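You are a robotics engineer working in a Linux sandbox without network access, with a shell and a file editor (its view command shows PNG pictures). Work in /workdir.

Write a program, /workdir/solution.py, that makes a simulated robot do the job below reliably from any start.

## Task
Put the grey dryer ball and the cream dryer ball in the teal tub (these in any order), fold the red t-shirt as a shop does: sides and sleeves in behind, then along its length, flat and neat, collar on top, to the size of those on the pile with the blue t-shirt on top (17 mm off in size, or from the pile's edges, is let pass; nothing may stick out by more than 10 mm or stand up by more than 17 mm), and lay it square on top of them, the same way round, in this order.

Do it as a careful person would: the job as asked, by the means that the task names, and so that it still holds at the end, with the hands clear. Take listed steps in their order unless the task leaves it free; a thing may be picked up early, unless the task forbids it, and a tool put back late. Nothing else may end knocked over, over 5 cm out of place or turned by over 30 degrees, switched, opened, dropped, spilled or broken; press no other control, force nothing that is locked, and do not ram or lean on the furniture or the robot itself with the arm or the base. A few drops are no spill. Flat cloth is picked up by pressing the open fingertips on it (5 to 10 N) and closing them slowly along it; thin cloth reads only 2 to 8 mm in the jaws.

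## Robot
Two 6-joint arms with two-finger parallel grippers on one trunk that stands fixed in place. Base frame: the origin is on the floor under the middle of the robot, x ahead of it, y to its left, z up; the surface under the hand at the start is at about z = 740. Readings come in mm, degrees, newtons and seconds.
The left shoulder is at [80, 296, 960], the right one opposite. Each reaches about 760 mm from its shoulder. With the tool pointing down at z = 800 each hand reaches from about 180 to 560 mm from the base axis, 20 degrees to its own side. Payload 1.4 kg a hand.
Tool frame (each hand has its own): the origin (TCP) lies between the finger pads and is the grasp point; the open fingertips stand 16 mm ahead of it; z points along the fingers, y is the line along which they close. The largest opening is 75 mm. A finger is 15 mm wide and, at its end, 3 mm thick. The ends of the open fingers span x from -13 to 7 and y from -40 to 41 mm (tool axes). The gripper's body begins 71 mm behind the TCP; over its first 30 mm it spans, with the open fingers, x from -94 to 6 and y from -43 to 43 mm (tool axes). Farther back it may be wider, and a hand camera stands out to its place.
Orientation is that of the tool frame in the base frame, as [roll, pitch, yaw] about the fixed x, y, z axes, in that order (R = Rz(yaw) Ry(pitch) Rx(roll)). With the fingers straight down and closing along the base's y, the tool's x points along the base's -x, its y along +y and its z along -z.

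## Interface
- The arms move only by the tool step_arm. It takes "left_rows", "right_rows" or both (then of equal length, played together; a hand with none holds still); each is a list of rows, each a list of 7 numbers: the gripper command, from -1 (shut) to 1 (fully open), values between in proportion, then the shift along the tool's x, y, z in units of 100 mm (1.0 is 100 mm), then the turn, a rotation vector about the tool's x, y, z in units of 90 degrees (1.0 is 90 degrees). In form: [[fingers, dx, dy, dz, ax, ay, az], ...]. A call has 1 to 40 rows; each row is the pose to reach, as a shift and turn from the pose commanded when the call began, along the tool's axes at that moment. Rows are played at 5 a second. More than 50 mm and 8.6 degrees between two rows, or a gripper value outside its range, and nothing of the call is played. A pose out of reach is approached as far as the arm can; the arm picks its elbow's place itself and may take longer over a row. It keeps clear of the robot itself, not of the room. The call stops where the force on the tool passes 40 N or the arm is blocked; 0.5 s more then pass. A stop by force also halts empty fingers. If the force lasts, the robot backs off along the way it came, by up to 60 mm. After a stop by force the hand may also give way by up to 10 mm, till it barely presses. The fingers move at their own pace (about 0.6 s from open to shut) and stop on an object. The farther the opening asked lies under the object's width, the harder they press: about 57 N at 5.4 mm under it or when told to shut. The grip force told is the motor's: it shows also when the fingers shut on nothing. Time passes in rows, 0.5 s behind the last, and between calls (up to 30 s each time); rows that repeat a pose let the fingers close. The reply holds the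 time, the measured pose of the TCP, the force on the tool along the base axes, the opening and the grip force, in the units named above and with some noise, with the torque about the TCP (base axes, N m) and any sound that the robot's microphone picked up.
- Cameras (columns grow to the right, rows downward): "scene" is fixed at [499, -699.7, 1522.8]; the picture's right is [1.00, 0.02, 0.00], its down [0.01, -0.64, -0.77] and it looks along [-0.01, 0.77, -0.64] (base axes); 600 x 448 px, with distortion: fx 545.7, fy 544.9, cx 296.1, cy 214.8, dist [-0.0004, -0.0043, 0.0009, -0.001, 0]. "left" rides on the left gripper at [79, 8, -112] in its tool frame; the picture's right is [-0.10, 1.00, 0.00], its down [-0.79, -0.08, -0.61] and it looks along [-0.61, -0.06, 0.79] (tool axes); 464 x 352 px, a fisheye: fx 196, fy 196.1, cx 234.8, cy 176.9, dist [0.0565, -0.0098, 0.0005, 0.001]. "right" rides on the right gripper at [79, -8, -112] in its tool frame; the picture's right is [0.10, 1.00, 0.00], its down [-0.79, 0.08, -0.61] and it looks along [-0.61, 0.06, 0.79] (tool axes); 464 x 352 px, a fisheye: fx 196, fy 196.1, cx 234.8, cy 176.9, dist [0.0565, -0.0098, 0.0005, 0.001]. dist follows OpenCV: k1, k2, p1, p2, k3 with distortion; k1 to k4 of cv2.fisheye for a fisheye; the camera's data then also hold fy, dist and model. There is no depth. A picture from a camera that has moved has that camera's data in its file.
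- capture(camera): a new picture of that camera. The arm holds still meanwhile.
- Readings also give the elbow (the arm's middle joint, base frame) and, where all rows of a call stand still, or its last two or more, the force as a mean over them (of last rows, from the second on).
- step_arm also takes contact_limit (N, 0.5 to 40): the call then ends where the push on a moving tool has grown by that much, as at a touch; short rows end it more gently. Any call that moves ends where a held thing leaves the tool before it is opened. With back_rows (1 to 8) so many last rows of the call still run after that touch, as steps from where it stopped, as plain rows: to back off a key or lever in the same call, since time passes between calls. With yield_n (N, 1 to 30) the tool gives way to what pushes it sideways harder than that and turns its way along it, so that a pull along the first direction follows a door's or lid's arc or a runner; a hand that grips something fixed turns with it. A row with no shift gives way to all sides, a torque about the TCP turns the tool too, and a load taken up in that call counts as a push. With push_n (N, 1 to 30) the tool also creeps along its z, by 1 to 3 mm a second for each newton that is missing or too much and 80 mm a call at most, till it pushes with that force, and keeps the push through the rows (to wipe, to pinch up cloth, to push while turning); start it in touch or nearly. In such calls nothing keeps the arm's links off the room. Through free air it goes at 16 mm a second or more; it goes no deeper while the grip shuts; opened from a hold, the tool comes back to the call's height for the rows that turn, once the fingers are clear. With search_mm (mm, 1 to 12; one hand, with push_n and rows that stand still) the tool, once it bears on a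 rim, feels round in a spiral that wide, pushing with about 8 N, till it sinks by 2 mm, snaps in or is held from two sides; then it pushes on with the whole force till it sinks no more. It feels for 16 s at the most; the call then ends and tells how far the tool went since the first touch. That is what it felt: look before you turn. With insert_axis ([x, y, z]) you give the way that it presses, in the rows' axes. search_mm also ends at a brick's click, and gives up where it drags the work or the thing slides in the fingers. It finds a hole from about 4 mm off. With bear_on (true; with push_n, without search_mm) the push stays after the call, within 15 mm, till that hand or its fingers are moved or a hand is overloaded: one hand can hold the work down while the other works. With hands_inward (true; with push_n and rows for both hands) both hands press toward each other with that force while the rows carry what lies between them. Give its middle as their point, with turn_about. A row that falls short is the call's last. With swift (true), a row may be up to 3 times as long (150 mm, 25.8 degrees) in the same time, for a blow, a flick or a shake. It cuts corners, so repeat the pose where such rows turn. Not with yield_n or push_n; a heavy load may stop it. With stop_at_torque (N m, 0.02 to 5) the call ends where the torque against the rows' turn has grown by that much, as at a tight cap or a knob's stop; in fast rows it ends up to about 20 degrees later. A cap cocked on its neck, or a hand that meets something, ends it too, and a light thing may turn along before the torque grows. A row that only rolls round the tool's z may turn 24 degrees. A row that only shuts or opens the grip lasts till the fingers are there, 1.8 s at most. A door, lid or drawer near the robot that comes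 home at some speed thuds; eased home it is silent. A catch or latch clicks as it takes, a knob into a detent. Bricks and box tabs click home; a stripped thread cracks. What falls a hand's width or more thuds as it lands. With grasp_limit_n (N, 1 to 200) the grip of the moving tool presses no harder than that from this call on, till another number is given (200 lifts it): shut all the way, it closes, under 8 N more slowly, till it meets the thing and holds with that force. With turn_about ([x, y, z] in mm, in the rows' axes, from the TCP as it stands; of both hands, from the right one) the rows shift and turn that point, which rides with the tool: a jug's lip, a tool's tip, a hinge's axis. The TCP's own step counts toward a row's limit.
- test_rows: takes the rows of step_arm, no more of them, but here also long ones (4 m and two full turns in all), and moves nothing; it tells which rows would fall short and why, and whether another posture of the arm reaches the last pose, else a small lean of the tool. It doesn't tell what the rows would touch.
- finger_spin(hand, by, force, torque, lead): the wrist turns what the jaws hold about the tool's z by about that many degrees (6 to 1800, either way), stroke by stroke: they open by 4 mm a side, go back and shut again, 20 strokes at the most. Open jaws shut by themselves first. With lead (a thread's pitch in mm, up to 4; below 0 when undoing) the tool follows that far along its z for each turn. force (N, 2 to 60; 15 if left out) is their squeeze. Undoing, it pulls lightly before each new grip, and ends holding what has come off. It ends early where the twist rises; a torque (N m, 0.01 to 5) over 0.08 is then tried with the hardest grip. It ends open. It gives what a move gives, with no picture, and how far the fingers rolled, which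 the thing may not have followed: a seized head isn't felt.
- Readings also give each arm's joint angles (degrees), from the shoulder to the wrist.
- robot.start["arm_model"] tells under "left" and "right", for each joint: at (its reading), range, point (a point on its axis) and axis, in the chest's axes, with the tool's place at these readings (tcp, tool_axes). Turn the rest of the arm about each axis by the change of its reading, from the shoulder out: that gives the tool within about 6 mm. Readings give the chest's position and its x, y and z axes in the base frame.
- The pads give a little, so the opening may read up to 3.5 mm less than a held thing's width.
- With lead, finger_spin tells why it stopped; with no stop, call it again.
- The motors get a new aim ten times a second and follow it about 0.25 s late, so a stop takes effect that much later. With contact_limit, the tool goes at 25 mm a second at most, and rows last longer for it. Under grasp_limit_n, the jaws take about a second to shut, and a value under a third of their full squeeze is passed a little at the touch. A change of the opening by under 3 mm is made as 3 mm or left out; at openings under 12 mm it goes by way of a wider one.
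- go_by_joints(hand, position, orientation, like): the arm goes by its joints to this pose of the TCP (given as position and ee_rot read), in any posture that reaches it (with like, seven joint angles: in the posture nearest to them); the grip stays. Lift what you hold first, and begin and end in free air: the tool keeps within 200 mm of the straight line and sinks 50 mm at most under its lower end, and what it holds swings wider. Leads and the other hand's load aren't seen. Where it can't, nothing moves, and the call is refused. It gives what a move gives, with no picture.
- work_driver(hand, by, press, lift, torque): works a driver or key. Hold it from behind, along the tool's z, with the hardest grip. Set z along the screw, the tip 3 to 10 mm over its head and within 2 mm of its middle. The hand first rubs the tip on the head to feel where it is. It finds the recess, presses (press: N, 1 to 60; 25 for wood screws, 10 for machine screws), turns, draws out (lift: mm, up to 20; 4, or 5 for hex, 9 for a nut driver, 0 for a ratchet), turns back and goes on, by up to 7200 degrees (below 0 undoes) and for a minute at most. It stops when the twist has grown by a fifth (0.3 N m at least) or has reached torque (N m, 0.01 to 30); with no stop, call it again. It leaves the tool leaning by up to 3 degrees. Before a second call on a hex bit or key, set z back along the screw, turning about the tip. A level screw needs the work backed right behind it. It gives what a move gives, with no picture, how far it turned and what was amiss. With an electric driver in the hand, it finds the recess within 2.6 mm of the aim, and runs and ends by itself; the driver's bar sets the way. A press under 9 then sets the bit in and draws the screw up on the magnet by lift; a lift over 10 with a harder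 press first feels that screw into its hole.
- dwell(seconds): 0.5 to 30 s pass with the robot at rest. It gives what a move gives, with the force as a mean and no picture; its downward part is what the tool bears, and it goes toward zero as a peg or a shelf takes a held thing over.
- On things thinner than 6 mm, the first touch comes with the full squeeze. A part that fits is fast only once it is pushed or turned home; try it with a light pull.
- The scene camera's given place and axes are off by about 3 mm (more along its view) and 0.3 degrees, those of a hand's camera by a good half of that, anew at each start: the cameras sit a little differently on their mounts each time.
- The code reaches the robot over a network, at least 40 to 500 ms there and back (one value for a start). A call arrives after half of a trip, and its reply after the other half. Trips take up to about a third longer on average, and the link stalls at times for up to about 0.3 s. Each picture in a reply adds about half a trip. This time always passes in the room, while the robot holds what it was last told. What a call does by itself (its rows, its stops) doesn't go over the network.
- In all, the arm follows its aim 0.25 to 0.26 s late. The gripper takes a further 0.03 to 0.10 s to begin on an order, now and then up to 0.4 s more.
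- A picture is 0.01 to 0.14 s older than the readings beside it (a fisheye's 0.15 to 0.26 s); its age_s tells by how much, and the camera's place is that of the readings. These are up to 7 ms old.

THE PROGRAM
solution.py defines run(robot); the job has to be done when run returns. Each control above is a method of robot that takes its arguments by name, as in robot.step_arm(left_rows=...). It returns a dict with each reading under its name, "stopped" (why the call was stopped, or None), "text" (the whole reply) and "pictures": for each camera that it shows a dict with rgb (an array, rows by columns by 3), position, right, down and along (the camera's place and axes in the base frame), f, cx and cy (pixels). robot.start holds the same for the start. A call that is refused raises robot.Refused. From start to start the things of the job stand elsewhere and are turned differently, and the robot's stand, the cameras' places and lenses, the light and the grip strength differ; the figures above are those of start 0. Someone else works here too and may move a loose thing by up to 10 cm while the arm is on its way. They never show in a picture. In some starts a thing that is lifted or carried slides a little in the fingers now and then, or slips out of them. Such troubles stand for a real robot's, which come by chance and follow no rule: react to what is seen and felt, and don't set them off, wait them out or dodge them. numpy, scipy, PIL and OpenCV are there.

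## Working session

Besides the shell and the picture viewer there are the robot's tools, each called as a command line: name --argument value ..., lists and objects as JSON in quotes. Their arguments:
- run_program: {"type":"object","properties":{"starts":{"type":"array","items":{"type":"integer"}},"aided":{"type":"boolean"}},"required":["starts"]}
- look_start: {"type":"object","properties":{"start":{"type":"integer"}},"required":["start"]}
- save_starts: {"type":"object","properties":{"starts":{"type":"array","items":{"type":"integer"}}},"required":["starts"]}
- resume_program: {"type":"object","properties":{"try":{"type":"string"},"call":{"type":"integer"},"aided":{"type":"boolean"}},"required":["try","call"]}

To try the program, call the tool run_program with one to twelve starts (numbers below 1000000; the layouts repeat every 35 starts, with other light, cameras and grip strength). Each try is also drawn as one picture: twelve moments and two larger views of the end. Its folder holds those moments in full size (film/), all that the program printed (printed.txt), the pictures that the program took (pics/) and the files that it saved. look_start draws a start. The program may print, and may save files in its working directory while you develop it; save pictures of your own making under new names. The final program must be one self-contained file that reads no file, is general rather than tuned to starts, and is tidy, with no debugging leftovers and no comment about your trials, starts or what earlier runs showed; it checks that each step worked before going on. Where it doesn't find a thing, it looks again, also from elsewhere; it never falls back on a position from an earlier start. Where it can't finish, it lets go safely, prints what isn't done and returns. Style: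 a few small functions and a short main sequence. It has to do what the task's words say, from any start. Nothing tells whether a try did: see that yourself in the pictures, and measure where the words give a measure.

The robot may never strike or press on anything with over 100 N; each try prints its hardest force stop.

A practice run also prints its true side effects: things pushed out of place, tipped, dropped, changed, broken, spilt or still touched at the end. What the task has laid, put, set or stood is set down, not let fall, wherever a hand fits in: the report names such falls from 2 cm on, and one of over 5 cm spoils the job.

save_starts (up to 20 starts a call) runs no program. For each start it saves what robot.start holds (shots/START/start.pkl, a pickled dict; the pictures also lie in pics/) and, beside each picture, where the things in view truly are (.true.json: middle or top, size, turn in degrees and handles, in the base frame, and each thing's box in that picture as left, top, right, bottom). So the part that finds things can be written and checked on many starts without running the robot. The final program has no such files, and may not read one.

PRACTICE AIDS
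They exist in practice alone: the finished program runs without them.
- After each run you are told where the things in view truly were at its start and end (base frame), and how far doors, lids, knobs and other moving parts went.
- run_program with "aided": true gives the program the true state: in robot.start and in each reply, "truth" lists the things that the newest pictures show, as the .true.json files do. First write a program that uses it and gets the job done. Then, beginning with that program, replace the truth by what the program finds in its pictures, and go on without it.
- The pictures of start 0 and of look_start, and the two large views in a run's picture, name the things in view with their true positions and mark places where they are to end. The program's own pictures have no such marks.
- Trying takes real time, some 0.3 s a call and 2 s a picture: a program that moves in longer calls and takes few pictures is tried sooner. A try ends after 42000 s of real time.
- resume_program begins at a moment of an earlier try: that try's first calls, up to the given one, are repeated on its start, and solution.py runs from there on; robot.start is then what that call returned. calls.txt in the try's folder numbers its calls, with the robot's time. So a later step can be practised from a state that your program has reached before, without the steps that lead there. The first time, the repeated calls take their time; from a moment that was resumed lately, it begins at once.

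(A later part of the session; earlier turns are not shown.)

```bash
cd /workdir && cat src/a_geo.py src/b_see.py
```

```text
import cv2
import numpy as np
from scipy.optimize import least_squares
from scipy.spatial import cKDTree
from scipy.spatial.transform import Rotation

SIDE = {"left": 1, "right": -1}
HAND = {1: "left", -1: "right"}
TABLE = 740.0
UP = np.array([0.0, 0.0, 1.0])
TIP = np.array([-3.0, 0.0, 16.0])        # middle of the fingertips in the tool frame
WRIST = np.array([44.0, 0.0, 166.3])     # the TCP seen from the wrist, in tool axes
CAMERA = np.array([90.0, 0.0, -138.0])   # a hand's camera seen from the fingertips, in tool axes
BALL = 25.5                              # radius of a dryer ball


class Trouble(Exception):
    """A step cannot be finished."""


# ---------------------------------------------------------------- geometry

def turn(axis, degrees):
    c, s = np.cos(np.radians(degrees)), np.sin(np.radians(degrees))
    return np.array({"x": [[1, 0, 0], [0, c, -s], [0, s, c]],
                     "y": [[c, 0, s], [0, 1, 0], [-s, 0, c]],
                     "z": [[c, -s, 0], [s, c, 0], [0, 0, 1]]}[axis])


def rotvec(v):
    return Rotation.from_rotvec(v, degrees=True).as_matrix()


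def angles(R):
    return Rotation.from_matrix(R).as_rotvec(degrees=True)


def unit(v):
    return v / (np.linalg.norm(v, axis=-1, keepdims=True) + 1e-9)


def heading(degrees):
    return turn("z", degrees)[:, 0]


def point(xy, z):
    xy = np.asarray(xy, float)[..., :2]
    return np.concatenate([xy, np.full(xy.shape[:-1] + (1,), z)], -1)


def place(frame, uw, z=TABLE):
    """Base coordinates of points given along and across a frame (x, y, yaw) on the table."""
    return point(np.asarray(uw, float) @ turn("z", frame[2])[:2, :2].T + frame[:2], z)


def local(frame, xy):
    return (np.asarray(xy, float)[..., :2] - frame[:2]) @ turn("z", frame[2])[:2, :2]


def shifted(frame, u=0.0, w=0.0, yaw=0.0):
    return np.array([*place(frame, [u, w])[:2], frame[2] + yaw])


def gap(p, frame, size):
    """How far points lie outside an oblong; below zero inside it."""
    beyond = abs(local(frame, p)) - np.array(size) / 2
    return np.linalg.norm(np.maximum(beyond, 0), axis=-1) + np.minimum(beyond.max(-1), 0)


def attitude(yaw=0.0, lean=0.0, toward=None):
    """Fingers down with the camera behind as seen along yaw, then leant to point toward a bearing."""
    toward = yaw if toward is None else toward
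    return turn("z", toward) @ turn("y", -lean) @ turn("z", yaw - toward) @ np.diag([-1.0, 1.0, -1.0])


def bearing(hand, p):
    return np.degrees(np.arctan2(p[1] - 300 * SIDE[hand], p[0] - 60))


def radius(hand, p):
    return np.hypot(p[0] - 60, p[1] - 300 * SIDE[hand])


def chain(hand, q):
    """Fingertip place and attitude at these joint angles, and a point on and the direction of each joint's axis."""
    base = np.array([60.0, 300 * SIDE[hand], 960.0])
    R1 = turn("z", q[0])
    R2 = R1 @ turn("y", q[1])
    R3 = R2 @ turn("y", q[2] - 90)
    R4 = R3 @ turn("y", q[3])
    R = R4 @ turn("z", q[4]) @ turn("y", 90) @ turn("z", q[5])
    shoulder = base + R1 @ [20, 0, 0]
    elbow = shoulder + R2 @ [0, 0, 264]
    fore = elbow + R3 @ [245, 0, 60]
    wrist = fore + R4 @ [74, 0, 0]
    return (wrist + R @ (WRIST + TIP), R, np.array([base, shoulder, elbow, fore, wrist, wrist]),
            np.array([UP, R1[:, 1], R1[:, 1], R1[:, 1], R4[:, 2], R[:, 2]]))


def solve(hand, tip, R):
    """The joint angles for a fingertip pose."""
    d = np.asarray(tip, float) - R @ (WRIST + TIP) - [60, 300 * SIDE[hand], 960]
    pan = np.degrees(np.arctan2(d[1], d[0]))
    M = turn("z", -pan) @ R
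    dip = np.arctan2(-M[2, 2], M[0, 2])
    a, b = np.hypot(d[0], d[1]) - 20 - 74 * np.cos(dip), d[2] + 74 * np.sin(dip)
    bend = np.arccos(np.clip((a * a + b * b - 264 ** 2 - 252.24 ** 2) / (2 * 264 * 252.24), -1, 1))
    lift = np.degrees(np.arctan2(a, b) - np.arctan2(252.24 * np.sin(bend), 264 + 252.24 * np.cos(bend)))
    elbow = np.degrees(bend) + 13.76
    back = np.array([-np.sin(dip), 0, -np.cos(dip)])
    return np.array([pan, lift, elbow, np.degrees(dip) - lift - elbow + 90, np.degrees(np.arcsin(M[1, 2])),
                     np.degrees(np.arctan2(-M[:, 1] @ back, M[:, 0] @ back))])


def between(a, b, t):
    return a[0] + (b[0] - a[0]) * t, a[1] @ rotvec(angles(a[1].T @ b[1]) * t)


def glide(start, tip=None, R=None, opening=None, step=40.0):
    """Even steps (fingertip place, attitude, opening) from one state of a hand to another."""
    end = (start[0] if tip is None else np.asarray(tip, float), start[1] if R is None else R,
           start[2] if opening is None else opening)
    way, turning = np.linalg.norm(end[0] - start[0]), np.linalg.norm(angles(start[1].T @ end[1]))
    n = int(max(way / step, turning / 7.5, (way + 0.28 * turning) / 47)) + 1
    return [(*between(start, end, t), start[2] + (end[2] - start[2]) * t) for t in np.arange(1, n + 1) / n]


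def swing(hand, start, tip, R, opening=None):
    """Like glide, but with the joints turning evenly."""
    q0, q1 = solve(hand, *start[:2]), solve(hand, tip, R)
    n = int(max(abs(q1 - q0).max() / 6, np.linalg.norm(tip - start[0]) / 40)) + 1
    return [(*chain(hand, q0 + (q1 - q0) * t)[:2], start[2] if opening is None else opening) for t in np.arange(1, n + 1) / n]


# ---------------------------------------------------------------- pictures

# Outlines of a finger and of the gripper's body in a hand's picture, in pixels from the fingertip.
FINGER = np.array([[6, -6], [-6, -6], [-54, 40], [-92, 86], [-70, 125], [16, 125]])
PALM = np.array([[-118, 88], [118, 88], [118, 150], [70, 220], [-70, 220], [-118, 150]])


def project(picture, points):
    x, y, z = np.moveaxis((np.asarray(points, float) - picture["position"]) @ picture["axes"].T, -1, 0)
    k = picture["dist"]
    if picture["model"] == "fisheye":
        r = np.hypot(x, y) + 1e-9
        t = np.arctan2(r, z)
        s = t * (1 + t * t * (k[0] + t * t * (k[1] + t * t * (k[2] + t * t * k[3])))) / r
        u, v = x * s, y * s
    else:
        x, y = x / z, y / z
        r2 = x * x + y * y
        s = 1 + r2 * (k[0] + r2 * (k[1] + r2 * k[4]))
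        u = x * s + 2 * k[2] * x * y + k[3] * (r2 + 2 * x * x)
        v = y * s + 2 * k[3] * x * y + k[2] * (r2 + 2 * y * y)
    return np.stack([picture["cx"] + picture["f"] * u, picture["cy"] + picture["fy"] * v], -1)


def sample(picture, points):
    """The colours at a two-dimensional array of points; black outside the picture."""
    return cv2.remap(picture["rgb"], project(picture, points).astype(np.float32), None, cv2.INTER_LINEAR)


def lattice(centre, reach, step, z):
    ticks = np.arange(-reach, reach + step / 2, step)
    return point(np.stack(np.meshgrid(centre[0] + ticks, centre[1] + ticks, indexing="ij"), -1), z)


def develop(raw):
    """A picture with its colours scaled so that the bare table is white."""
    picture = dict(raw, position=np.array(raw["position"], float),
                   axes=np.array([raw["right"], raw["down"], raw["along"]], float),
                   rgb=cv2.GaussianBlur(raw["rgb"].astype(np.float32), (0, 0), 0.6))
    seen = sample(picture, lattice((520, 0), 600, 12, TABLE)[25:75]).reshape(-1, 3)
    pale = seen[(seen.min(1) > 0.5 * seen.max(1)) & (seen.max(1) > 50) & (seen.max(1) < 250)]
    white = np.median(pale[pale.sum(1) >= np.percentile(pale.sum(1), 30)], 0) if len(pale) > 20 else np.full(3, 170)
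    picture["rgb"] /= white.astype(np.float32)
    return picture


def hide_gripper(picture, tip, R, width, with_ball):
    """Paint a hand's own fingers, and a ball between them, black in its camera's picture."""
    scale = picture["f"] / 196
    middle, left, right = project(picture, [tip + R[:, 1] * width * s / 2 for s in (0, -1, 1)])
    shapes = [left + FINGER * scale, right + FINGER * [-scale, scale], middle + PALM * scale]
    for shape in shapes:
        cv2.fillPoly(picture["rgb"], [shape.astype(np.int32)], 0)
    if with_ball:
        cv2.circle(picture["rgb"], tuple(int(v) for v in project(picture, tip - R[:, 2] * 9)), int(46 * scale), 0, -1)


def tint(rgb, name):
    """Above zero where the colour is the named one; "pale" is grey, cream or white."""
    r, g, b = np.moveaxis(rgb, -1, 0)

    def over(x, y):
        return (x - y) / (x + y + 0.06)

    if name == "red":
        return np.minimum(over(r, g) - 0.27, 0.45 - over(g, b))
    if name == "blue":
        return np.minimum(over(b, r) - 0.25, over(b, g) - 0.11)
    if name == "teal":
        return np.minimum(over(g, r) - 0.25, 0.11 - over(b, g))
    if name == "yellow":
        return np.minimum(over(g, b) - 0.3, 0.3 - over(r, g))
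    return np.minimum.reduce([0.15 - abs(over(r, g)), 0.22 - abs(over(g, b)), g - 0.13])


def border(picture, colour, centre, reach, z):
    """Points (x, y) and outward normals on the visible border of a coloured thing that lies at height z."""
    step = max(1.0, reach / 220)
    grid = lattice(centre, reach, step, z)
    rgb = sample(picture, grid)
    mask = (tint(rgb, colour) > 0).astype(np.uint8)
    loops = [c for c in cv2.findContours(mask, cv2.RETR_EXTERNAL, cv2.CHAIN_APPROX_NONE)[0]
             if cv2.contourArea(c) * step ** 2 > 600]
    if not loops:
        return np.zeros((0, 4))
    cells = np.vstack(loops)[:, 0, ::-1]
    filled = cv2.GaussianBlur(cv2.drawContours(mask * 0, loops, -1, 1, -1).astype(np.float32), (0, 0), 2.5 / step)
    normals = -unit(np.stack(np.gradient(filled), -1)[tuple(cells.T)])
    beyond = np.round(cells + normals * 6 / step).astype(int)
    clear = ((beyond >= 0) & (beyond < len(grid))).all(1)
    clear[clear] = rgb[tuple(beyond[clear].T)].max(1) > 0.17
    return np.hstack([grid[tuple(cells.T)][:, :2] + normals * step / 2, normals])[clear]


def rim(polygon):
    """Points and outward normals along a clockwise polygon."""
    sides = [(a, b, int(np.linalg.norm(b - a) / 2) + 1) for a, b in zip(polygon, np.roll(polygon, -1, 0))]
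    return np.array([[*(a + (b - a) * (i + 0.5) / n), *unit(np.array([a[1] - b[1], b[0] - a[0]]))]
                     for a, b, n in sides for i in range(n)])


def oblong(length, width):
    return rim(np.array([[-1, -1], [-1, 1], [1, 1], [1, -1]]) * [length / 2, width / 2])


def mirrored(left, right):
    return rim(np.vstack([left, right[::-1] * [1, -1]]))


def local_border(frame, edge):
    return np.hstack([local(frame, edge), local([0, 0, frame[2]], edge[:, 2:])])


def pair(edge, model, frame, gate):
    """Which border points lie near a model's rim, and the rim points that they belong to."""
    weights = [1, 1, gate * 0.7, gate * 0.7]
    distance, nearest = cKDTree(model * weights).query(local_border(frame, edge) * weights)
    return distance < gate, model[nearest[distance < gate]]


def fit(edge, model, frame, gates=(60, 40, 25, 14, 8), stiff=0.01):
    """The frame at which a model's rim lies best on a border, and how many of its millimetres are then borne out."""
    frame = np.array(frame, float)
    if len(edge) < 15:
        return frame, 0
    for gate in gates:
        near, partners = pair(edge, model, frame, gate)
        if near.sum() < 15:
            return frame, 0
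        start = frame

        def misfit(f):
            gaps = ((local(f, edge[near]) - partners[:, :2]) * partners[:, 2:]).sum(1)
            return np.r_[gaps, (f - start) * [0.3, 0.3, 0.3 + stiff * len(gaps)]]

        frame = least_squares(misfit, frame, loss="soft_l1", f_scale=gate / 6, max_nfev=6).x
    return frame, 2 * len(np.unique(partners, axis=0))


def best_fit(edge, model, near):
    """Like fit, but also begun from the middle of the border, turned in several ways."""
    if len(edge) < 40:
        return near, 0
    middle, offset = np.percentile(edge[:, :2], [5, 95], axis=0).mean(0), (model.min(0) + model.max(0))[:2] / -2
    starts = [near] + [shifted([*middle, near[2] + yaw], *offset) for yaw in (0, 45, 90, -45)]
    return max((fit(edge, model, start) for start in starts), key=lambda f: f[1])


def roundness(picture, centres, margin):
    """From 0 to 1: how well a dryer ball at each of the centres explains the picture."""
    along = centres - picture["position"]
    across = unit(np.cross(along, [1.0, 0.01, 0.0]))
    size = BALL / np.sqrt(1 - BALL ** 2 / (along ** 2).sum(1))[:, None, None]
    phase = np.radians(np.arange(0, 360, 15))[:, None]

    def ring(scale, ahead=0.0):
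        spokes = np.cos(phase + ahead) * across[:, None] + np.sin(phase + ahead) * np.cross(unit(along), across)[:, None]
        return sample(picture, centres[:, None] + spokes * size * scale)

    def contrast(a, b):
        ratio = np.log((a + 0.06) / (b + 0.06))
        return ((ratio - 0.7 * ratio.mean(-1, keepdims=True)) ** 2).sum(-1)

    outer = ring(1 + margin)
    radial, sideways = contrast(ring(1 - margin), outer), contrast(ring(1, -margin), ring(1, margin))
    filled = (tint(np.hstack([ring(0.35), ring(0.7)]), "pale") > 0).mean(1)
    return filled * ((outer.max(-1) > 0.02) * (radial - sideways) / (radial + sideways + 0.001)).mean(1)


def find_ball(picture, centre, reach, admit, least=0.58):
    """The centre of a dryer ball within reach of a place and where admit allows it, or None."""
    def scores(centre, reach, step, margin):
        grid = lattice(centre, reach, step, TABLE + BALL)
        centres = grid[(tint(sample(picture, grid), "pale") > 0) & (abs(grid[..., 0] - 500) < 310) & admit(grid)]
        parts = [roundness(picture, centres[i:i + 8000], margin) for i in range(0, len(centres), 8000)]
        return centres, np.concatenate(parts + [[]])

    centres, coarse = scores(centre, reach, 5, 0.18)
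    ball = None
    for _ in range(6):
        if not len(centres):
            break
        p, best = centres[coarse.argmax()], coarse.max()
        others = np.linalg.norm(centres - p, axis=1) > 25
        centres, coarse = centres[others], coarse[others]
        for finer in ((6, 1.5, 0.12), (1.5, 0.5, 0.08)):
            near, fine = scores(p, *finer)
            p, best = near[fine.argmax()], max(best, fine.max())
        if best > least:
            ball, least = p, best
    log("  ball", ball, round(least, 2))  # dev
    return ball


def find_shape(picture, colour, model, z, near, reach):
    """The frame of a thing of this colour and rim within reach of a frame, or None."""
    frame, support = best_fit(border(picture, colour, near, reach, z), model, near)
    log("  shape", colour, frame, support)  # dev
    return frame if support > 0.55 * len(model) else None


def find_packet(picture, frame, z):
    """The folded shirt's frame (at the middle of its fold, pointing to the open end) and its size; or None."""
    edge = border(picture, "red", place(frame, [110, 0]), 260, z)
    if len(edge) < 200:
        return None
    v = np.array([*np.percentile(edge[:, :2], [5, 95], axis=0).mean(0), frame[2], 220, 188])
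    for scale in (20, 4):
        v = least_squares(lambda v: gap(edge, v[:3], v[3:]), v, loss="soft_l1", f_scale=scale, max_nfev=30).x
    frame = shifted(v[:3], -v[3] / 2)
    log("  packet", frame, v[3:], "tips", np.percentile(local(frame, edge), [0.3, 99.7], axis=0).T.ravel())  # dev
    return frame, v[3:]
```

```bash
cd /workdir && cat src/c_arm.py src/d_cal.py
```

```text
# ---------------------------------------------------------------- arms

STIFFNESS = np.array([80, 80, 80, 10, 10, 10.0])    # of the joints, N m per radian
FRICTION = np.array([0.1, 0.5, 0.33, 0.3, 0, 0.3])  # degrees by which each joint trails its order
PARK = {hand: (np.array([270.0, 450 * side, 960]), attitude(25 * side)) for hand, side in SIDE.items()}


def sag(q):
    return np.array([0, 0, 0, 0.8 * np.cos(np.radians(q[1] + q[2] + q[3] - 90)), 0, 0])


class Arm:
    """One arm's readings and its calibration: joint offsets, a shift, and its camera's shift and turn."""

    def __init__(self, hand, reply):
        self.hand, self.fix, self.slack, self.opening = hand, np.zeros(15), np.zeros(6), 75.0
        self.read(reply)
        self.settle()
        self.astray = False

    def read(self, reply):
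        R = Rotation.from_euler("xyz", reply[self.hand + "_ee_rot"], degrees=True).as_matrix()
        self.reading = np.array(reply[self.hand + "_position"]) + R @ TIP, R
        self.q, self.width = solve(self.hand, *self.reading), reply[self.hand + "_width"]
        self.force = np.array(reply[self.hand + "_wrist_force"])  # dev

    def settle(self):
        """Take the place where the arm stands as its order and aim."""
        self.order, self.aim = chain(self.hand, self.q + FRICTION * self.slack)[:2], self.pose(self.q, self.fix)

    def pose(self, q, fix):
        tip, R = chain(self.hand, q + fix[:6] + sag(q))[:2]
        return tip + fix[6:9], R

    def tip(self):
        return self.pose(self.q, self.fix)[0]

    def motors(self, tip, R):
        q = solve(self.hand, tip - self.fix[6:9], R) - self.fix[:6]
        return q - sag(q)

    def leeway(self, tip, R):
        """Degrees to the nearest end of a joint's safe range; below zero beyond it."""
        q = self.motors(tip, R)
        return min(q[2] - 35, 172 - q[2], 85 - abs(q[3]), 85 - abs(q[4]), 115 - abs(q[5]))

    def reaches(self, tip, R, spare=0):
        return self.leeway(tip, R) >= spare

    def clears_trunk(self, tip, R):
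        """Whether the camera stays off the trunk's plate while the fingertips press down."""
        tip, R = chain(self.hand, self.motors(tip - 20 * UP, R))[:2]
        x, _, z = tip + R @ CAMERA
        return np.hypot(max(x - 156, 0), max(z - 855, 0)) > 34

    def reaching(self, p, yaw=None, toward=None, least=0, spare=4):
        """The most upright attitude in which the fingertips reach a point, leant by least where the trunk allows."""
        leans = [*range(least, 58, 2), *range(least - 2, -1, -2)]
        choices = [attitude(bearing(self.hand, p) if yaw is None else yaw, lean, toward) for lean in leans]
        return max(choices, key=lambda R: min(self.leeway(p, R), spare) - 20 * (not self.clears_trunk(p, R)))

    def reachable(self, p, R):
        """A pose near to the given one, at its height, that is clear of the trunk and within the joints' ranges."""
        p = np.array([max(p[0], min(270, p[0] + p[2] - 790)), p[1], p[2]])
        for _ in range(60):
            if self.motors(p, R)[2] < 48:
                p = p - 6 * heading(bearing(self.hand, p))
        limit = np.array([180, 180, 180, 80, 80, 108])
        return self.pose(np.clip(self.motors(p, R), -limit, limit), self.fix)

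    def camera(self, picture, fix):
        """A picture of this hand's camera with the camera's calibrated place."""
        (tip, R), (tip0, R0) = self.pose(picture["q"], fix), chain(self.hand, picture["q"])[:2]
        return dict(picture, position=tip + R @ (R0.T @ (picture["position"] - tip0) + fix[9:12]),
                    axes=picture["axes"] @ (R @ rotvec(fix[12:15]) @ R0.T).T)

    def orders(self, path):
        """What to order so that the fingertips follow a path and push with the forces that it names."""
        last, orders = self.motors(*self.aim), [(*self.order, self.opening)]
        for tip, R, opening, *force in path:
            q = self.motors(tip, R)
            if not self.reaches(tip, R, -5): log("  OUT OF RANGE", self.hand, tip, q)  # dev
            self.slack, last = np.clip(self.slack + (q - last) / 0.3, -1, 1), q
            if force:
                tip, _, points, axes = chain(self.hand, q)
                q = q + np.degrees(np.cross(axes, tip - points) @ force[0] / 1000 / STIFFNESS)
            orders.append((*chain(self.hand, q + FRICTION * self.slack)[:2], opening))
        return orders

    def rows(self, orders):
        p0, R0 = self.order
        return [[float(np.clip(opening / 37.5 - 1, -1, 1)), *map(float, R0.T @ (p - R @ TIP - p0 + R0 @ TIP) / 100),
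                 *map(float, angles(R0.T @ R) / 90)] for p, R, opening in orders]


def row_count(a, b):
    return int(max(np.linalg.norm(b[0] - b[1] @ TIP - a[0] + a[1] @ TIP) / 49.5,
                   np.linalg.norm(angles(a[1].T @ b[1])) / 8.3)) + 1


class Rig:
    """Both arms, moved along paths of (fingertip place, attitude, opening[, force])."""

    def __init__(self, robot):
        self.robot = robot
        self.arm = {hand: Arm(hand, robot.start) for hand in SIDE}

    def at(self, hand):
        return (*self.arm[hand].aim, self.arm[hand].opening)

    def play(self, paths, **options):
        """Play the hands' paths together; False if that was stopped or fell short."""
        n = max(map(len, paths.values()))
        coarse = {hand: self.arm[hand].orders(path + path[-1:] * (n - len(path))) for hand, path in paths.items()}
        parts = [max(row_count(v[i], v[i + 1]) for v in coarse.values()) for i in range(n)]
        fine = {hand: [(*between(v[i], v[i + 1], (k + 1) / parts[i]), v[i + 1][2]) for i in range(n) for k in range(parts[i])]
                for hand, v in coarse.items()}
        for i in range(0, sum(parts), 40):
            reply = self.robot.step_arm(**{hand + "_rows": self.arm[hand].rows(v[i:i + 40]) for hand, v in fine.items()}, **options)
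            for arm in self.arm.values():
                arm.read(reply)
            for hand, v in fine.items():
                *self.arm[hand].order, self.arm[hand].opening = v[i:i + 40][-1]
                self.arm[hand].aim = paths[hand][-1][:2]
            trace(self, reply, paths)  # dev
            if reply["stopped"] or "short by" in reply["text"]:
                for hand in paths:
                    self.arm[hand].slack *= not reply["stopped"]     # a stop makes the reading the order
                    self.arm[hand].settle()
                    self.arm[hand].astray = True
                return False
        return True

    def passed(self, paths):
        """How many steps of their paths the hands have made."""
        return 1 + int(np.argmin([sum(np.linalg.norm(path[:i + 1][-1][0] - self.arm[hand].tip()) for hand, path in paths.items())
                                  for i in range(max(map(len, paths.values())))]))

    def carry(self, paths, least):
        """Play paths, going on after a stop; False once jaws have closed to less than least."""
        for _ in range(3):
            arrived = self.play(paths)
            if min(self.arm[hand].width for hand in paths) < least:
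                return False
            if arrived:
                break
            paths = {hand: path[self.passed(paths):] or path[-1:] for hand, path in paths.items()}
        return True

    def go(self, hand, tip=None, R=None, opening=None, step=40.0, **options):
        return self.play({hand: glide(self.at(hand), tip, R, opening, step)}, **options)

    def travel(self, hand, tip, R, opening=None, height=835):
        """Bring a hand to a pose in free air by a way above all that stands on the table."""
        arm = self.arm[hand]
        for _ in range(3):
            path = [self.at(hand)]
            if np.linalg.norm((tip - path[0][0])[:2]) > 40 or np.linalg.norm(angles(R.T @ path[0][1])) > 40:
                if path[0][0][2] < height - 10:
                    path += glide(path[-1], *arm.reachable(point(path[0][0], height), path[0][1]))
                path += swing(hand, path[-1], *arm.reachable(point(tip, max(tip[2], height)), R), opening)
            arrived = self.play({hand: path[1:] + glide(path[-1], tip, R, opening)})
            if arrived and not arm.astray:
                return True
            if arrived:     # after a stop the order is only known again once the arm rests in free air
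                arm.settle()
                arm.astray = False
        return False

    def park(self, *hands):
        for hand in hands:
            if np.linalg.norm(self.at(hand)[0] - PARK[hand][0]) > 20:
                self.travel(hand, *PARK[hand])

    def gather(self, goals, opening):
        """Bring hands to their poses one after the other."""
        self.park(*list(goals)[1:])
        for hand, (tip, R) in goals.items():
            self.travel(hand, tip, R, opening)

    def look(self, camera, calibrated=True):
        reply = self.robot.capture(camera=camera)
        picture = develop(reply["pictures"][camera])
        if camera in SIDE:
            arm = self.arm[camera]
            picture["q"] = arm.q
            picture["whole"] = np.clip(picture["rgb"] * 160, 0, 255).astype(np.uint8)  # dev
            hide_gripper(picture, *arm.reading, arm.width, arm.width > arm.opening + 30)
            if calibrated:
                picture = arm.camera(picture, arm.fix)
        keep(self, camera, picture, reply)  # dev
        return picture

    def look_down(self, centre, hand=None, yaw=None, z=930):
        """A picture from above a place, taken by the nearer hand."""
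        hand = hand or nearer(centre)
        self.park(HAND[-SIDE[hand]])
        self.travel(hand, *self.arm[hand].reachable(point(centre, z), attitude(bearing(hand, centre) if yaw is None else yaw)), 75)
        return self.look(hand)


def nearer(p):
    return "left" if p[1] > 0 else "right"



# ---------------------------------------------------------------- the flat shirt, and calibration on it

# Half of the shirt's outline, along from the hem and across from the middle.
HALF = np.array([[0, 166.5], [263.5, 166.5], [249.5, 205], [338, 262], [348.5, 252.5], [399.5, 165.5],
                 [437, 73.6], [443, 63], [451.5, 54], [440.5, 34], [436, 9]])
FOLDED_HALF = np.vstack([[[0, 87], [429, 93]], HALF[6:]])
PILE, PILE_TOP = (229.0, 189.0), TABLE + 42
PILE_HALF = np.array([[-113, 76], [-100, 84], [0, 88], [77, 91], [91, 60], [103, 48], [93, 12]])
TUB, TUB_TOP = (160.0, 100.0), TABLE + 45
SURVEY = [((300, 200, 930), 0, 0), ((450, 190, 830), 0, -60), ((540, 120, 830), 28, 0), ((540, -20, 830), 40, 0),
          ((400, 20, 830), 15, 70), ((270, -120, 830), 10, 60), ((320, 40, 830), 35, 0), ((330, 330, 880), 5, -70)]
SEARCH = [(350, 150), (500, 300), (330, 400), (450, 520), (480, 100)]


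def outline(*folded):
    """The shirt's rim with these sides (1 left, -1 right) folded in."""
    return mirrored(*(FOLDED_HALF if side in folded else HALF for side in (1, -1)))


def views(rig, first):
    """Pictures of the whole table: the scene camera's, then each hand's from several places."""
    rig.park(*SIDE)
    yield rig.look("scene")
    for hand in (first, HAND[-SIDE[first]]):
        for x, y in SEARCH:
            yield rig.look_down((x, y * SIDE[hand]), hand, z=970)


def sightings(rig, colour, model, z, hand, near):
    """Where a thing may be: first where it is expected, then wherever a picture of the table shows it."""
    if near is not None:
        yield near
    for picture in views(rig, hand):
        frame = find_shape(picture, colour, model, z, np.array([480, 0, 0 if near is None else near[2]]), 700)
        if frame is not None:
            yield frame


def locate(rig, what, colour, model, top, hand, near):
    """The frame of a thing, measured from right above it."""
    for frame in sightings(rig, colour, model, top - 12, hand, near):
        for _ in range(3):
            guess, frame = frame, find_shape(rig.look_down(frame - [0, 35, 0], hand, -90, z=top + 180), colour, model, top, frame, 260)
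            if frame is None:
                break
            if np.linalg.norm((frame - guess)[:2]) < 35:
                return frame
    raise Trouble(f"the {what} was not found")


def find_pile(rig, near=None):
    return locate(rig, "pile", "blue", mirrored(PILE_HALF, PILE_HALF), PILE_TOP - 6, "right", near)


def find_tub(rig, near=None):
    tub = locate(rig, "teal tub", "teal", oblong(*TUB), TUB_TOP, "left", near)
    return np.array([*tub[:2], (tub[2] + 90) % 180 - 90])


def find_flat_shirt(*pictures):
    edge = np.vstack([border(picture, "red", (480, 0), 480, TABLE + 3) for picture in pictures])
    if len(edge) < 100:
        return None
    low, high = np.percentile(edge[:, :2], [1, 99], axis=0)
    frame, support = max((fit(edge, outline(), [high[0] - 450, y, 0]) for y in (low[1] + 262, high[1] - 262)), key=lambda f: f[1])
    log("  flat", frame, support)  # dev
    return frame if support > 450 else None


def match_rim(picture, frame):
    """Points of the flat shirt's outline that a picture shows, with their pixels and the border's normals there."""
    edge = border(picture, "red", place(frame, [225, 0]), 340, TABLE + 3)
    if len(edge) < 100:
        return None
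    near, partners = pair(edge, outline(), fit(edge, outline(), frame, (60, 40, 25, 18))[0], 18)
    edge = edge[near]
    pixels = project(picture, point(edge, TABLE + 3))
    along = project(picture, point(edge[:, :2] + edge[:, [3, 2]] * [1, -1], TABLE + 3)) - pixels
    return partners, pixels, unit(along)[:, ::-1] * [1, -1]


def survey(rig):
    """Each hand's pictures of the flat shirt from many postures."""
    shots = []
    for hand, side in SIDE.items():
        for p, lean, roll in SURVEY:
            p = np.array(p, float) * [1, side, 1]
            rig.go(hand, p, attitude(bearing(hand, p) + roll * side, lean, bearing(hand, p)))
            shots.append((rig.arm[hand], rig.look(hand, calibrated=False)))
        rig.park(hand)
    return shots


def calibrate(rig):
    """Find each arm's joint and camera errors from its own pictures of the flat shirt; returns the shirt's frame."""
    for most in (200, 400):
        overviews = [rig.look("scene")]
        rig.park(*SIDE)
        overviews.append(rig.look("scene"))
        shots = survey(rig)
        frames = (find_flat_shirt(*pictures) for pictures in [overviews] + [[picture] for _, picture in shots])
        frame = next((frame for frame in frames if frame is not None), None)
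        if frame is not None:
            frame, misfit = adjust(rig, shots, frame)
            if misfit < most:
                return frame
    raise Trouble("the red t-shirt was not found lying flat")


def adjust(rig, shots, seen):
    """Set the arms' calibrations so that all pictures agree on the shirt; returns its frame and the misfit left."""
    spread = np.array([1, 1, 1, 3, 2.5, 2.5, 6, 6, 6, 1.2, 1.2, 1.2, 0.25, 0.25, 0.25] * 2 + [10, 10, 0.3])
    v = np.zeros(33)

    def fix(v, arm):
        return v[:15] if arm.hand == "left" else v[15:30]

    def misfit(v):
        gaps, priors = [], v.copy()
        for arm, picture, (partners, pixels, normals) in matches:
            shown = project(arm.camera(picture, fix(v, arm)), place(seen + v[30:], partners[:, :2], TABLE + 3))
            gaps.append(((shown - pixels) * normals).sum(1))
        for arm in rig.arm.values():
            home = solve(arm.hand, [300, 300 * SIDE[arm.hand], 940], attitude())
            fix(priors, arm)[6:9] = arm.pose(home, fix(v, arm))[0] - chain(arm.hand, home)[0]
        gaps = [np.sign(g) * np.sqrt(np.log1p(g * g / scale ** 2) * 12 / len(g)) * scale for g in gaps]
        return np.concatenate(gaps + [priors / spread])

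    for scale in (6, 3, 1.5):
        matches = [(arm, picture, match_rim(arm.camera(picture, fix(v, arm)), seen + v[30:])) for arm, picture in shots]
        matches = [(arm, picture, [part[::3] for part in m]) for arm, picture, m in matches if m and len(m[0]) > 90]
        result = least_squares(misfit, v, x_scale=spread, max_nfev=10)
        v = result.x
        log("cal", len(matches), round(result.cost, 1), v[:15], v[15:30], v[30:])  # dev
    for arm in rig.arm.values():
        arm.fix = fix(v, arm)
        arm.aim = arm.pose(solve(arm.hand, *arm.order) - FRICTION * arm.slack, arm.fix)
    return seen + v[30:], result.cost + 50 * max(0, len(shots) - 3 - len(matches))
```

```bash
cd /workdir && cat src/e_ball.py src/g_run.py
```

```text
# ---------------------------------------------------------------- the dryer balls

DEEP = 8        # how far the fingertips reach past a ball's middle


def room(p, tub, pile):
    return np.minimum(gap(p, tub, TUB), gap(p, pile, PILE))


def ball_attitude(arm, p, tub, pile):
    """An attitude for taking a ball that keeps the open hand off the tub, the pile and the trunk."""
    def merit(option):
        roll, R = option
        clearance = min(room(p + R[:, 1] * w, tub, pile) for w in (-55, 55))
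        nearest = min((p + R @ [x, y, -75])[0] for x in (-94, 6) for y in (-62, 62))
        return min(clearance, 25) - abs(roll) / 6 - 100 * (not arm.reaches(p + R[:, 2] * DEEP, R)) + 3 * min(0, nearest - 165)

    spare = np.clip((650 - radius(arm.hand, p)) / 4, 3, 12)
    return max(((roll, arm.reaching(p + 45 * UP, bearing(arm.hand, p) + roll, spare=spare)) for roll in range(-75, 76, 25)), key=merit)[1]


def take_ball(rig, hand, p, tub, pile):
    """Take the ball that lies at about p; False if there is none or it is not in the jaws."""
    rig.park(HAND[-SIDE[hand]])
    for _ in range(4):
        R = ball_attitude(rig.arm[hand], p, tub, pile)
        rig.travel(hand, p - R[:, 2] * 25 + 30 * UP, R, 75)
        picture = rig.look(hand)
        expected, p = p, find_ball(picture, p, 135, lambda at: gap(at, tub, TUB) > 0)
        if p is None:
            return False
        if np.linalg.norm(p - expected) < 15:
            break
    if (tint(sample(picture, lattice(p, 40, 40, TABLE)), "red") > 0).any():
        p = p + unit(picture["position"] - p) * 4 + 2 * UP
    path = glide(rig.at(hand), p - R[:, 2] * 30) + glide((p - R[:, 2] * 30, R, 75), p + R[:, 2] * DEEP, step=14)
    if rig.play({hand: path + path[-1:]}):
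        rig.play({hand: [(*rig.at(hand)[:2], 0)] * 7}, grasp_limit_n=25)
    if 38 < rig.arm[hand].width < 60:
        return True
    release_ball(rig, hand, 75)
    return False


def release_ball(rig, hand, opening):
    p, R, _ = rig.at(hand)
    rig.play({hand: [(p, R, opening)] * 3 + glide((p, R, opening), p - R[:, 2] * 30 + 40 * UP, step=20)}, grasp_limit_n=200)


def carry_ball(rig, hand, goal, R, tub, pile):
    """Carry the ball, as low as the things on the table allow, to above a place; False if it was lost."""
    tip, R0, _ = rig.at(hand)
    start = (tip - R0[:, 2] * DEEP, R0, 0)
    path = [(point(p, TABLE + BALL + 36 + 24 * np.clip((95 - room(p, tub, pile)) / 30, 0, 1)) + Rp[:, 2] * DEEP, Rp, 0)
            for p, Rp, _ in [start] + glide(start, goal, R, step=24)]
    return rig.carry({hand: glide(rig.at(hand), path[0][0], step=15) + path[1:]}, 35)


def set_ball_down(rig, hand, goal, R):
    above = glide(rig.at(hand), point(goal + R[:, 2] * DEEP, rig.at(hand)[0][2]), R, step=15)
    rig.play({hand: above + glide(above[-1], goal + R[:, 2] * DEEP, step=12)})
    release_ball(rig, hand, 63)


def fetch_ball(rig, relay, tub, pile, least):
    """Get a ball from the table into the left hand; the right hand first brings it to relay where that is needed."""
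    for picture in views(rig, "right"):
        p = find_ball(picture, (480, 0), 650, lambda at: room(at, tub, pile) > 10, least)
        if p is not None and radius("left", p) > max(590, radius("right", p)):
            if not take_ball(rig, "right", p, tub, pile):
                continue
            R = rig.arm["right"].reaching(relay + 60 * UP)
            if not carry_ball(rig, "right", relay, R, tub, pile):
                release_ball(rig, "right", 75)
                return False
            set_ball_down(rig, "right", relay, R)
            p = point(relay, TABLE + BALL)
        if p is not None and take_ball(rig, "left", p, tub, pile):
            return True
    return False


def put_in_tub(rig, along, tub, pile):
    """Set the ball in the left hand down in the tub, so far along from its middle."""
    for _ in range(3):
        goal = place(tub, [along, 0], TABLE + BALL + 7)
        R = rig.arm["left"].reaching(goal + 60 * UP, tub[2])
        if not carry_ball(rig, "left", goal, R, tub, pile):
            return release_ball(rig, "left", 75)
        seen = find_shape(rig.look("left"), "teal", oblong(*TUB), TUB_TOP, tub, 220)
        expected, tub = tub, tub if seen is None else np.array([*seen[:2], (seen[2] + 90) % 180 - 90])
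        if np.linalg.norm((tub - expected)[:2]) < 15:
            break
    set_ball_down(rig, "left", place(tub, [along, 0], goal[2]), R)


def balls_in_tub(picture, tub):
    balls = []
    for _ in range(2):
        p = find_ball(picture, tub, 90, lambda at: np.all(
            [gap(at, tub, TUB) < -12] + [np.linalg.norm(at - ball, axis=-1) > 42 for ball in balls], axis=0))
        if p is not None:
            balls.append(p)
    return balls


def stow_balls(rig, shirt, pile):
    """Put both balls in the tub and return the tub's frame."""
    tub, relay = None, np.array([420, 0.6 * shirt[1], TABLE + BALL + 6])
    for least in (0.62, 0.62, 0.62, 0.58, 0.54, 0.5, 0.5):
        tub = find_tub(rig, tub)
        inside = balls_in_tub(rig.look("left"), tub)
        if len(inside) == 2:
            return tub
        if fetch_ball(rig, relay, tub, pile, least):
            put_in_tub(rig, -42 if inside and local(tub, inside[0])[0] > 0 else 42, tub, pile)
    raise Trouble("the two balls are not both in the tub")


# ---------------------------------------------------------------- the job

def withdraw(rig):
    """Set down and let go whatever a hand still holds, and move both hands clear."""
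    for hand, arm in rig.arm.items():
        if arm.opening < 10:
            rig.go(hand, point(arm.aim[0], TABLE + 8), step=10, contact_limit=8)
            p, R, _ = rig.at(hand)
            rig.play({hand: [(p, R, 60)] * 3 + [(p + 40 * UP, R, 60)]}, grasp_limit_n=200)
    for _ in range(2):      # one hand may be in the other's way at first
        rig.park(*SIDE)


def run(robot):
    rig = Rig(robot)
    to_do = ["the dryer balls in the tub", "the shirt's sides folded in", "the shirt folded along its length", "the shirt square on the pile"]
    try:
        shirt = calibrate(rig)
        pile = find_pile(rig)
        choose(shirt, pile, rig)  # dev
        tub = stow_balls(rig, shirt, pile)
        to_do.pop(0)
        stage("flat")  # dev
        strip = fold_sides(rig, shirt)
        to_do.pop(0)
        stage("centre")  # dev
        packet, size = fold_length(rig, strip, shirt[0], tub, pile)
        to_do.pop(0)
        stage("behind")  # dev
        lay_on_pile(rig, packet, size, pile)
        stage("end")  # dev
    except (Trouble, robot.Refused) as trouble:
        print(f"Stopped because {trouble}. Not done: {'; '.join(to_do)}.")
        log("TROUBLE", trouble)  # dev
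    withdraw(rig)
    report(rig)  # dev
```

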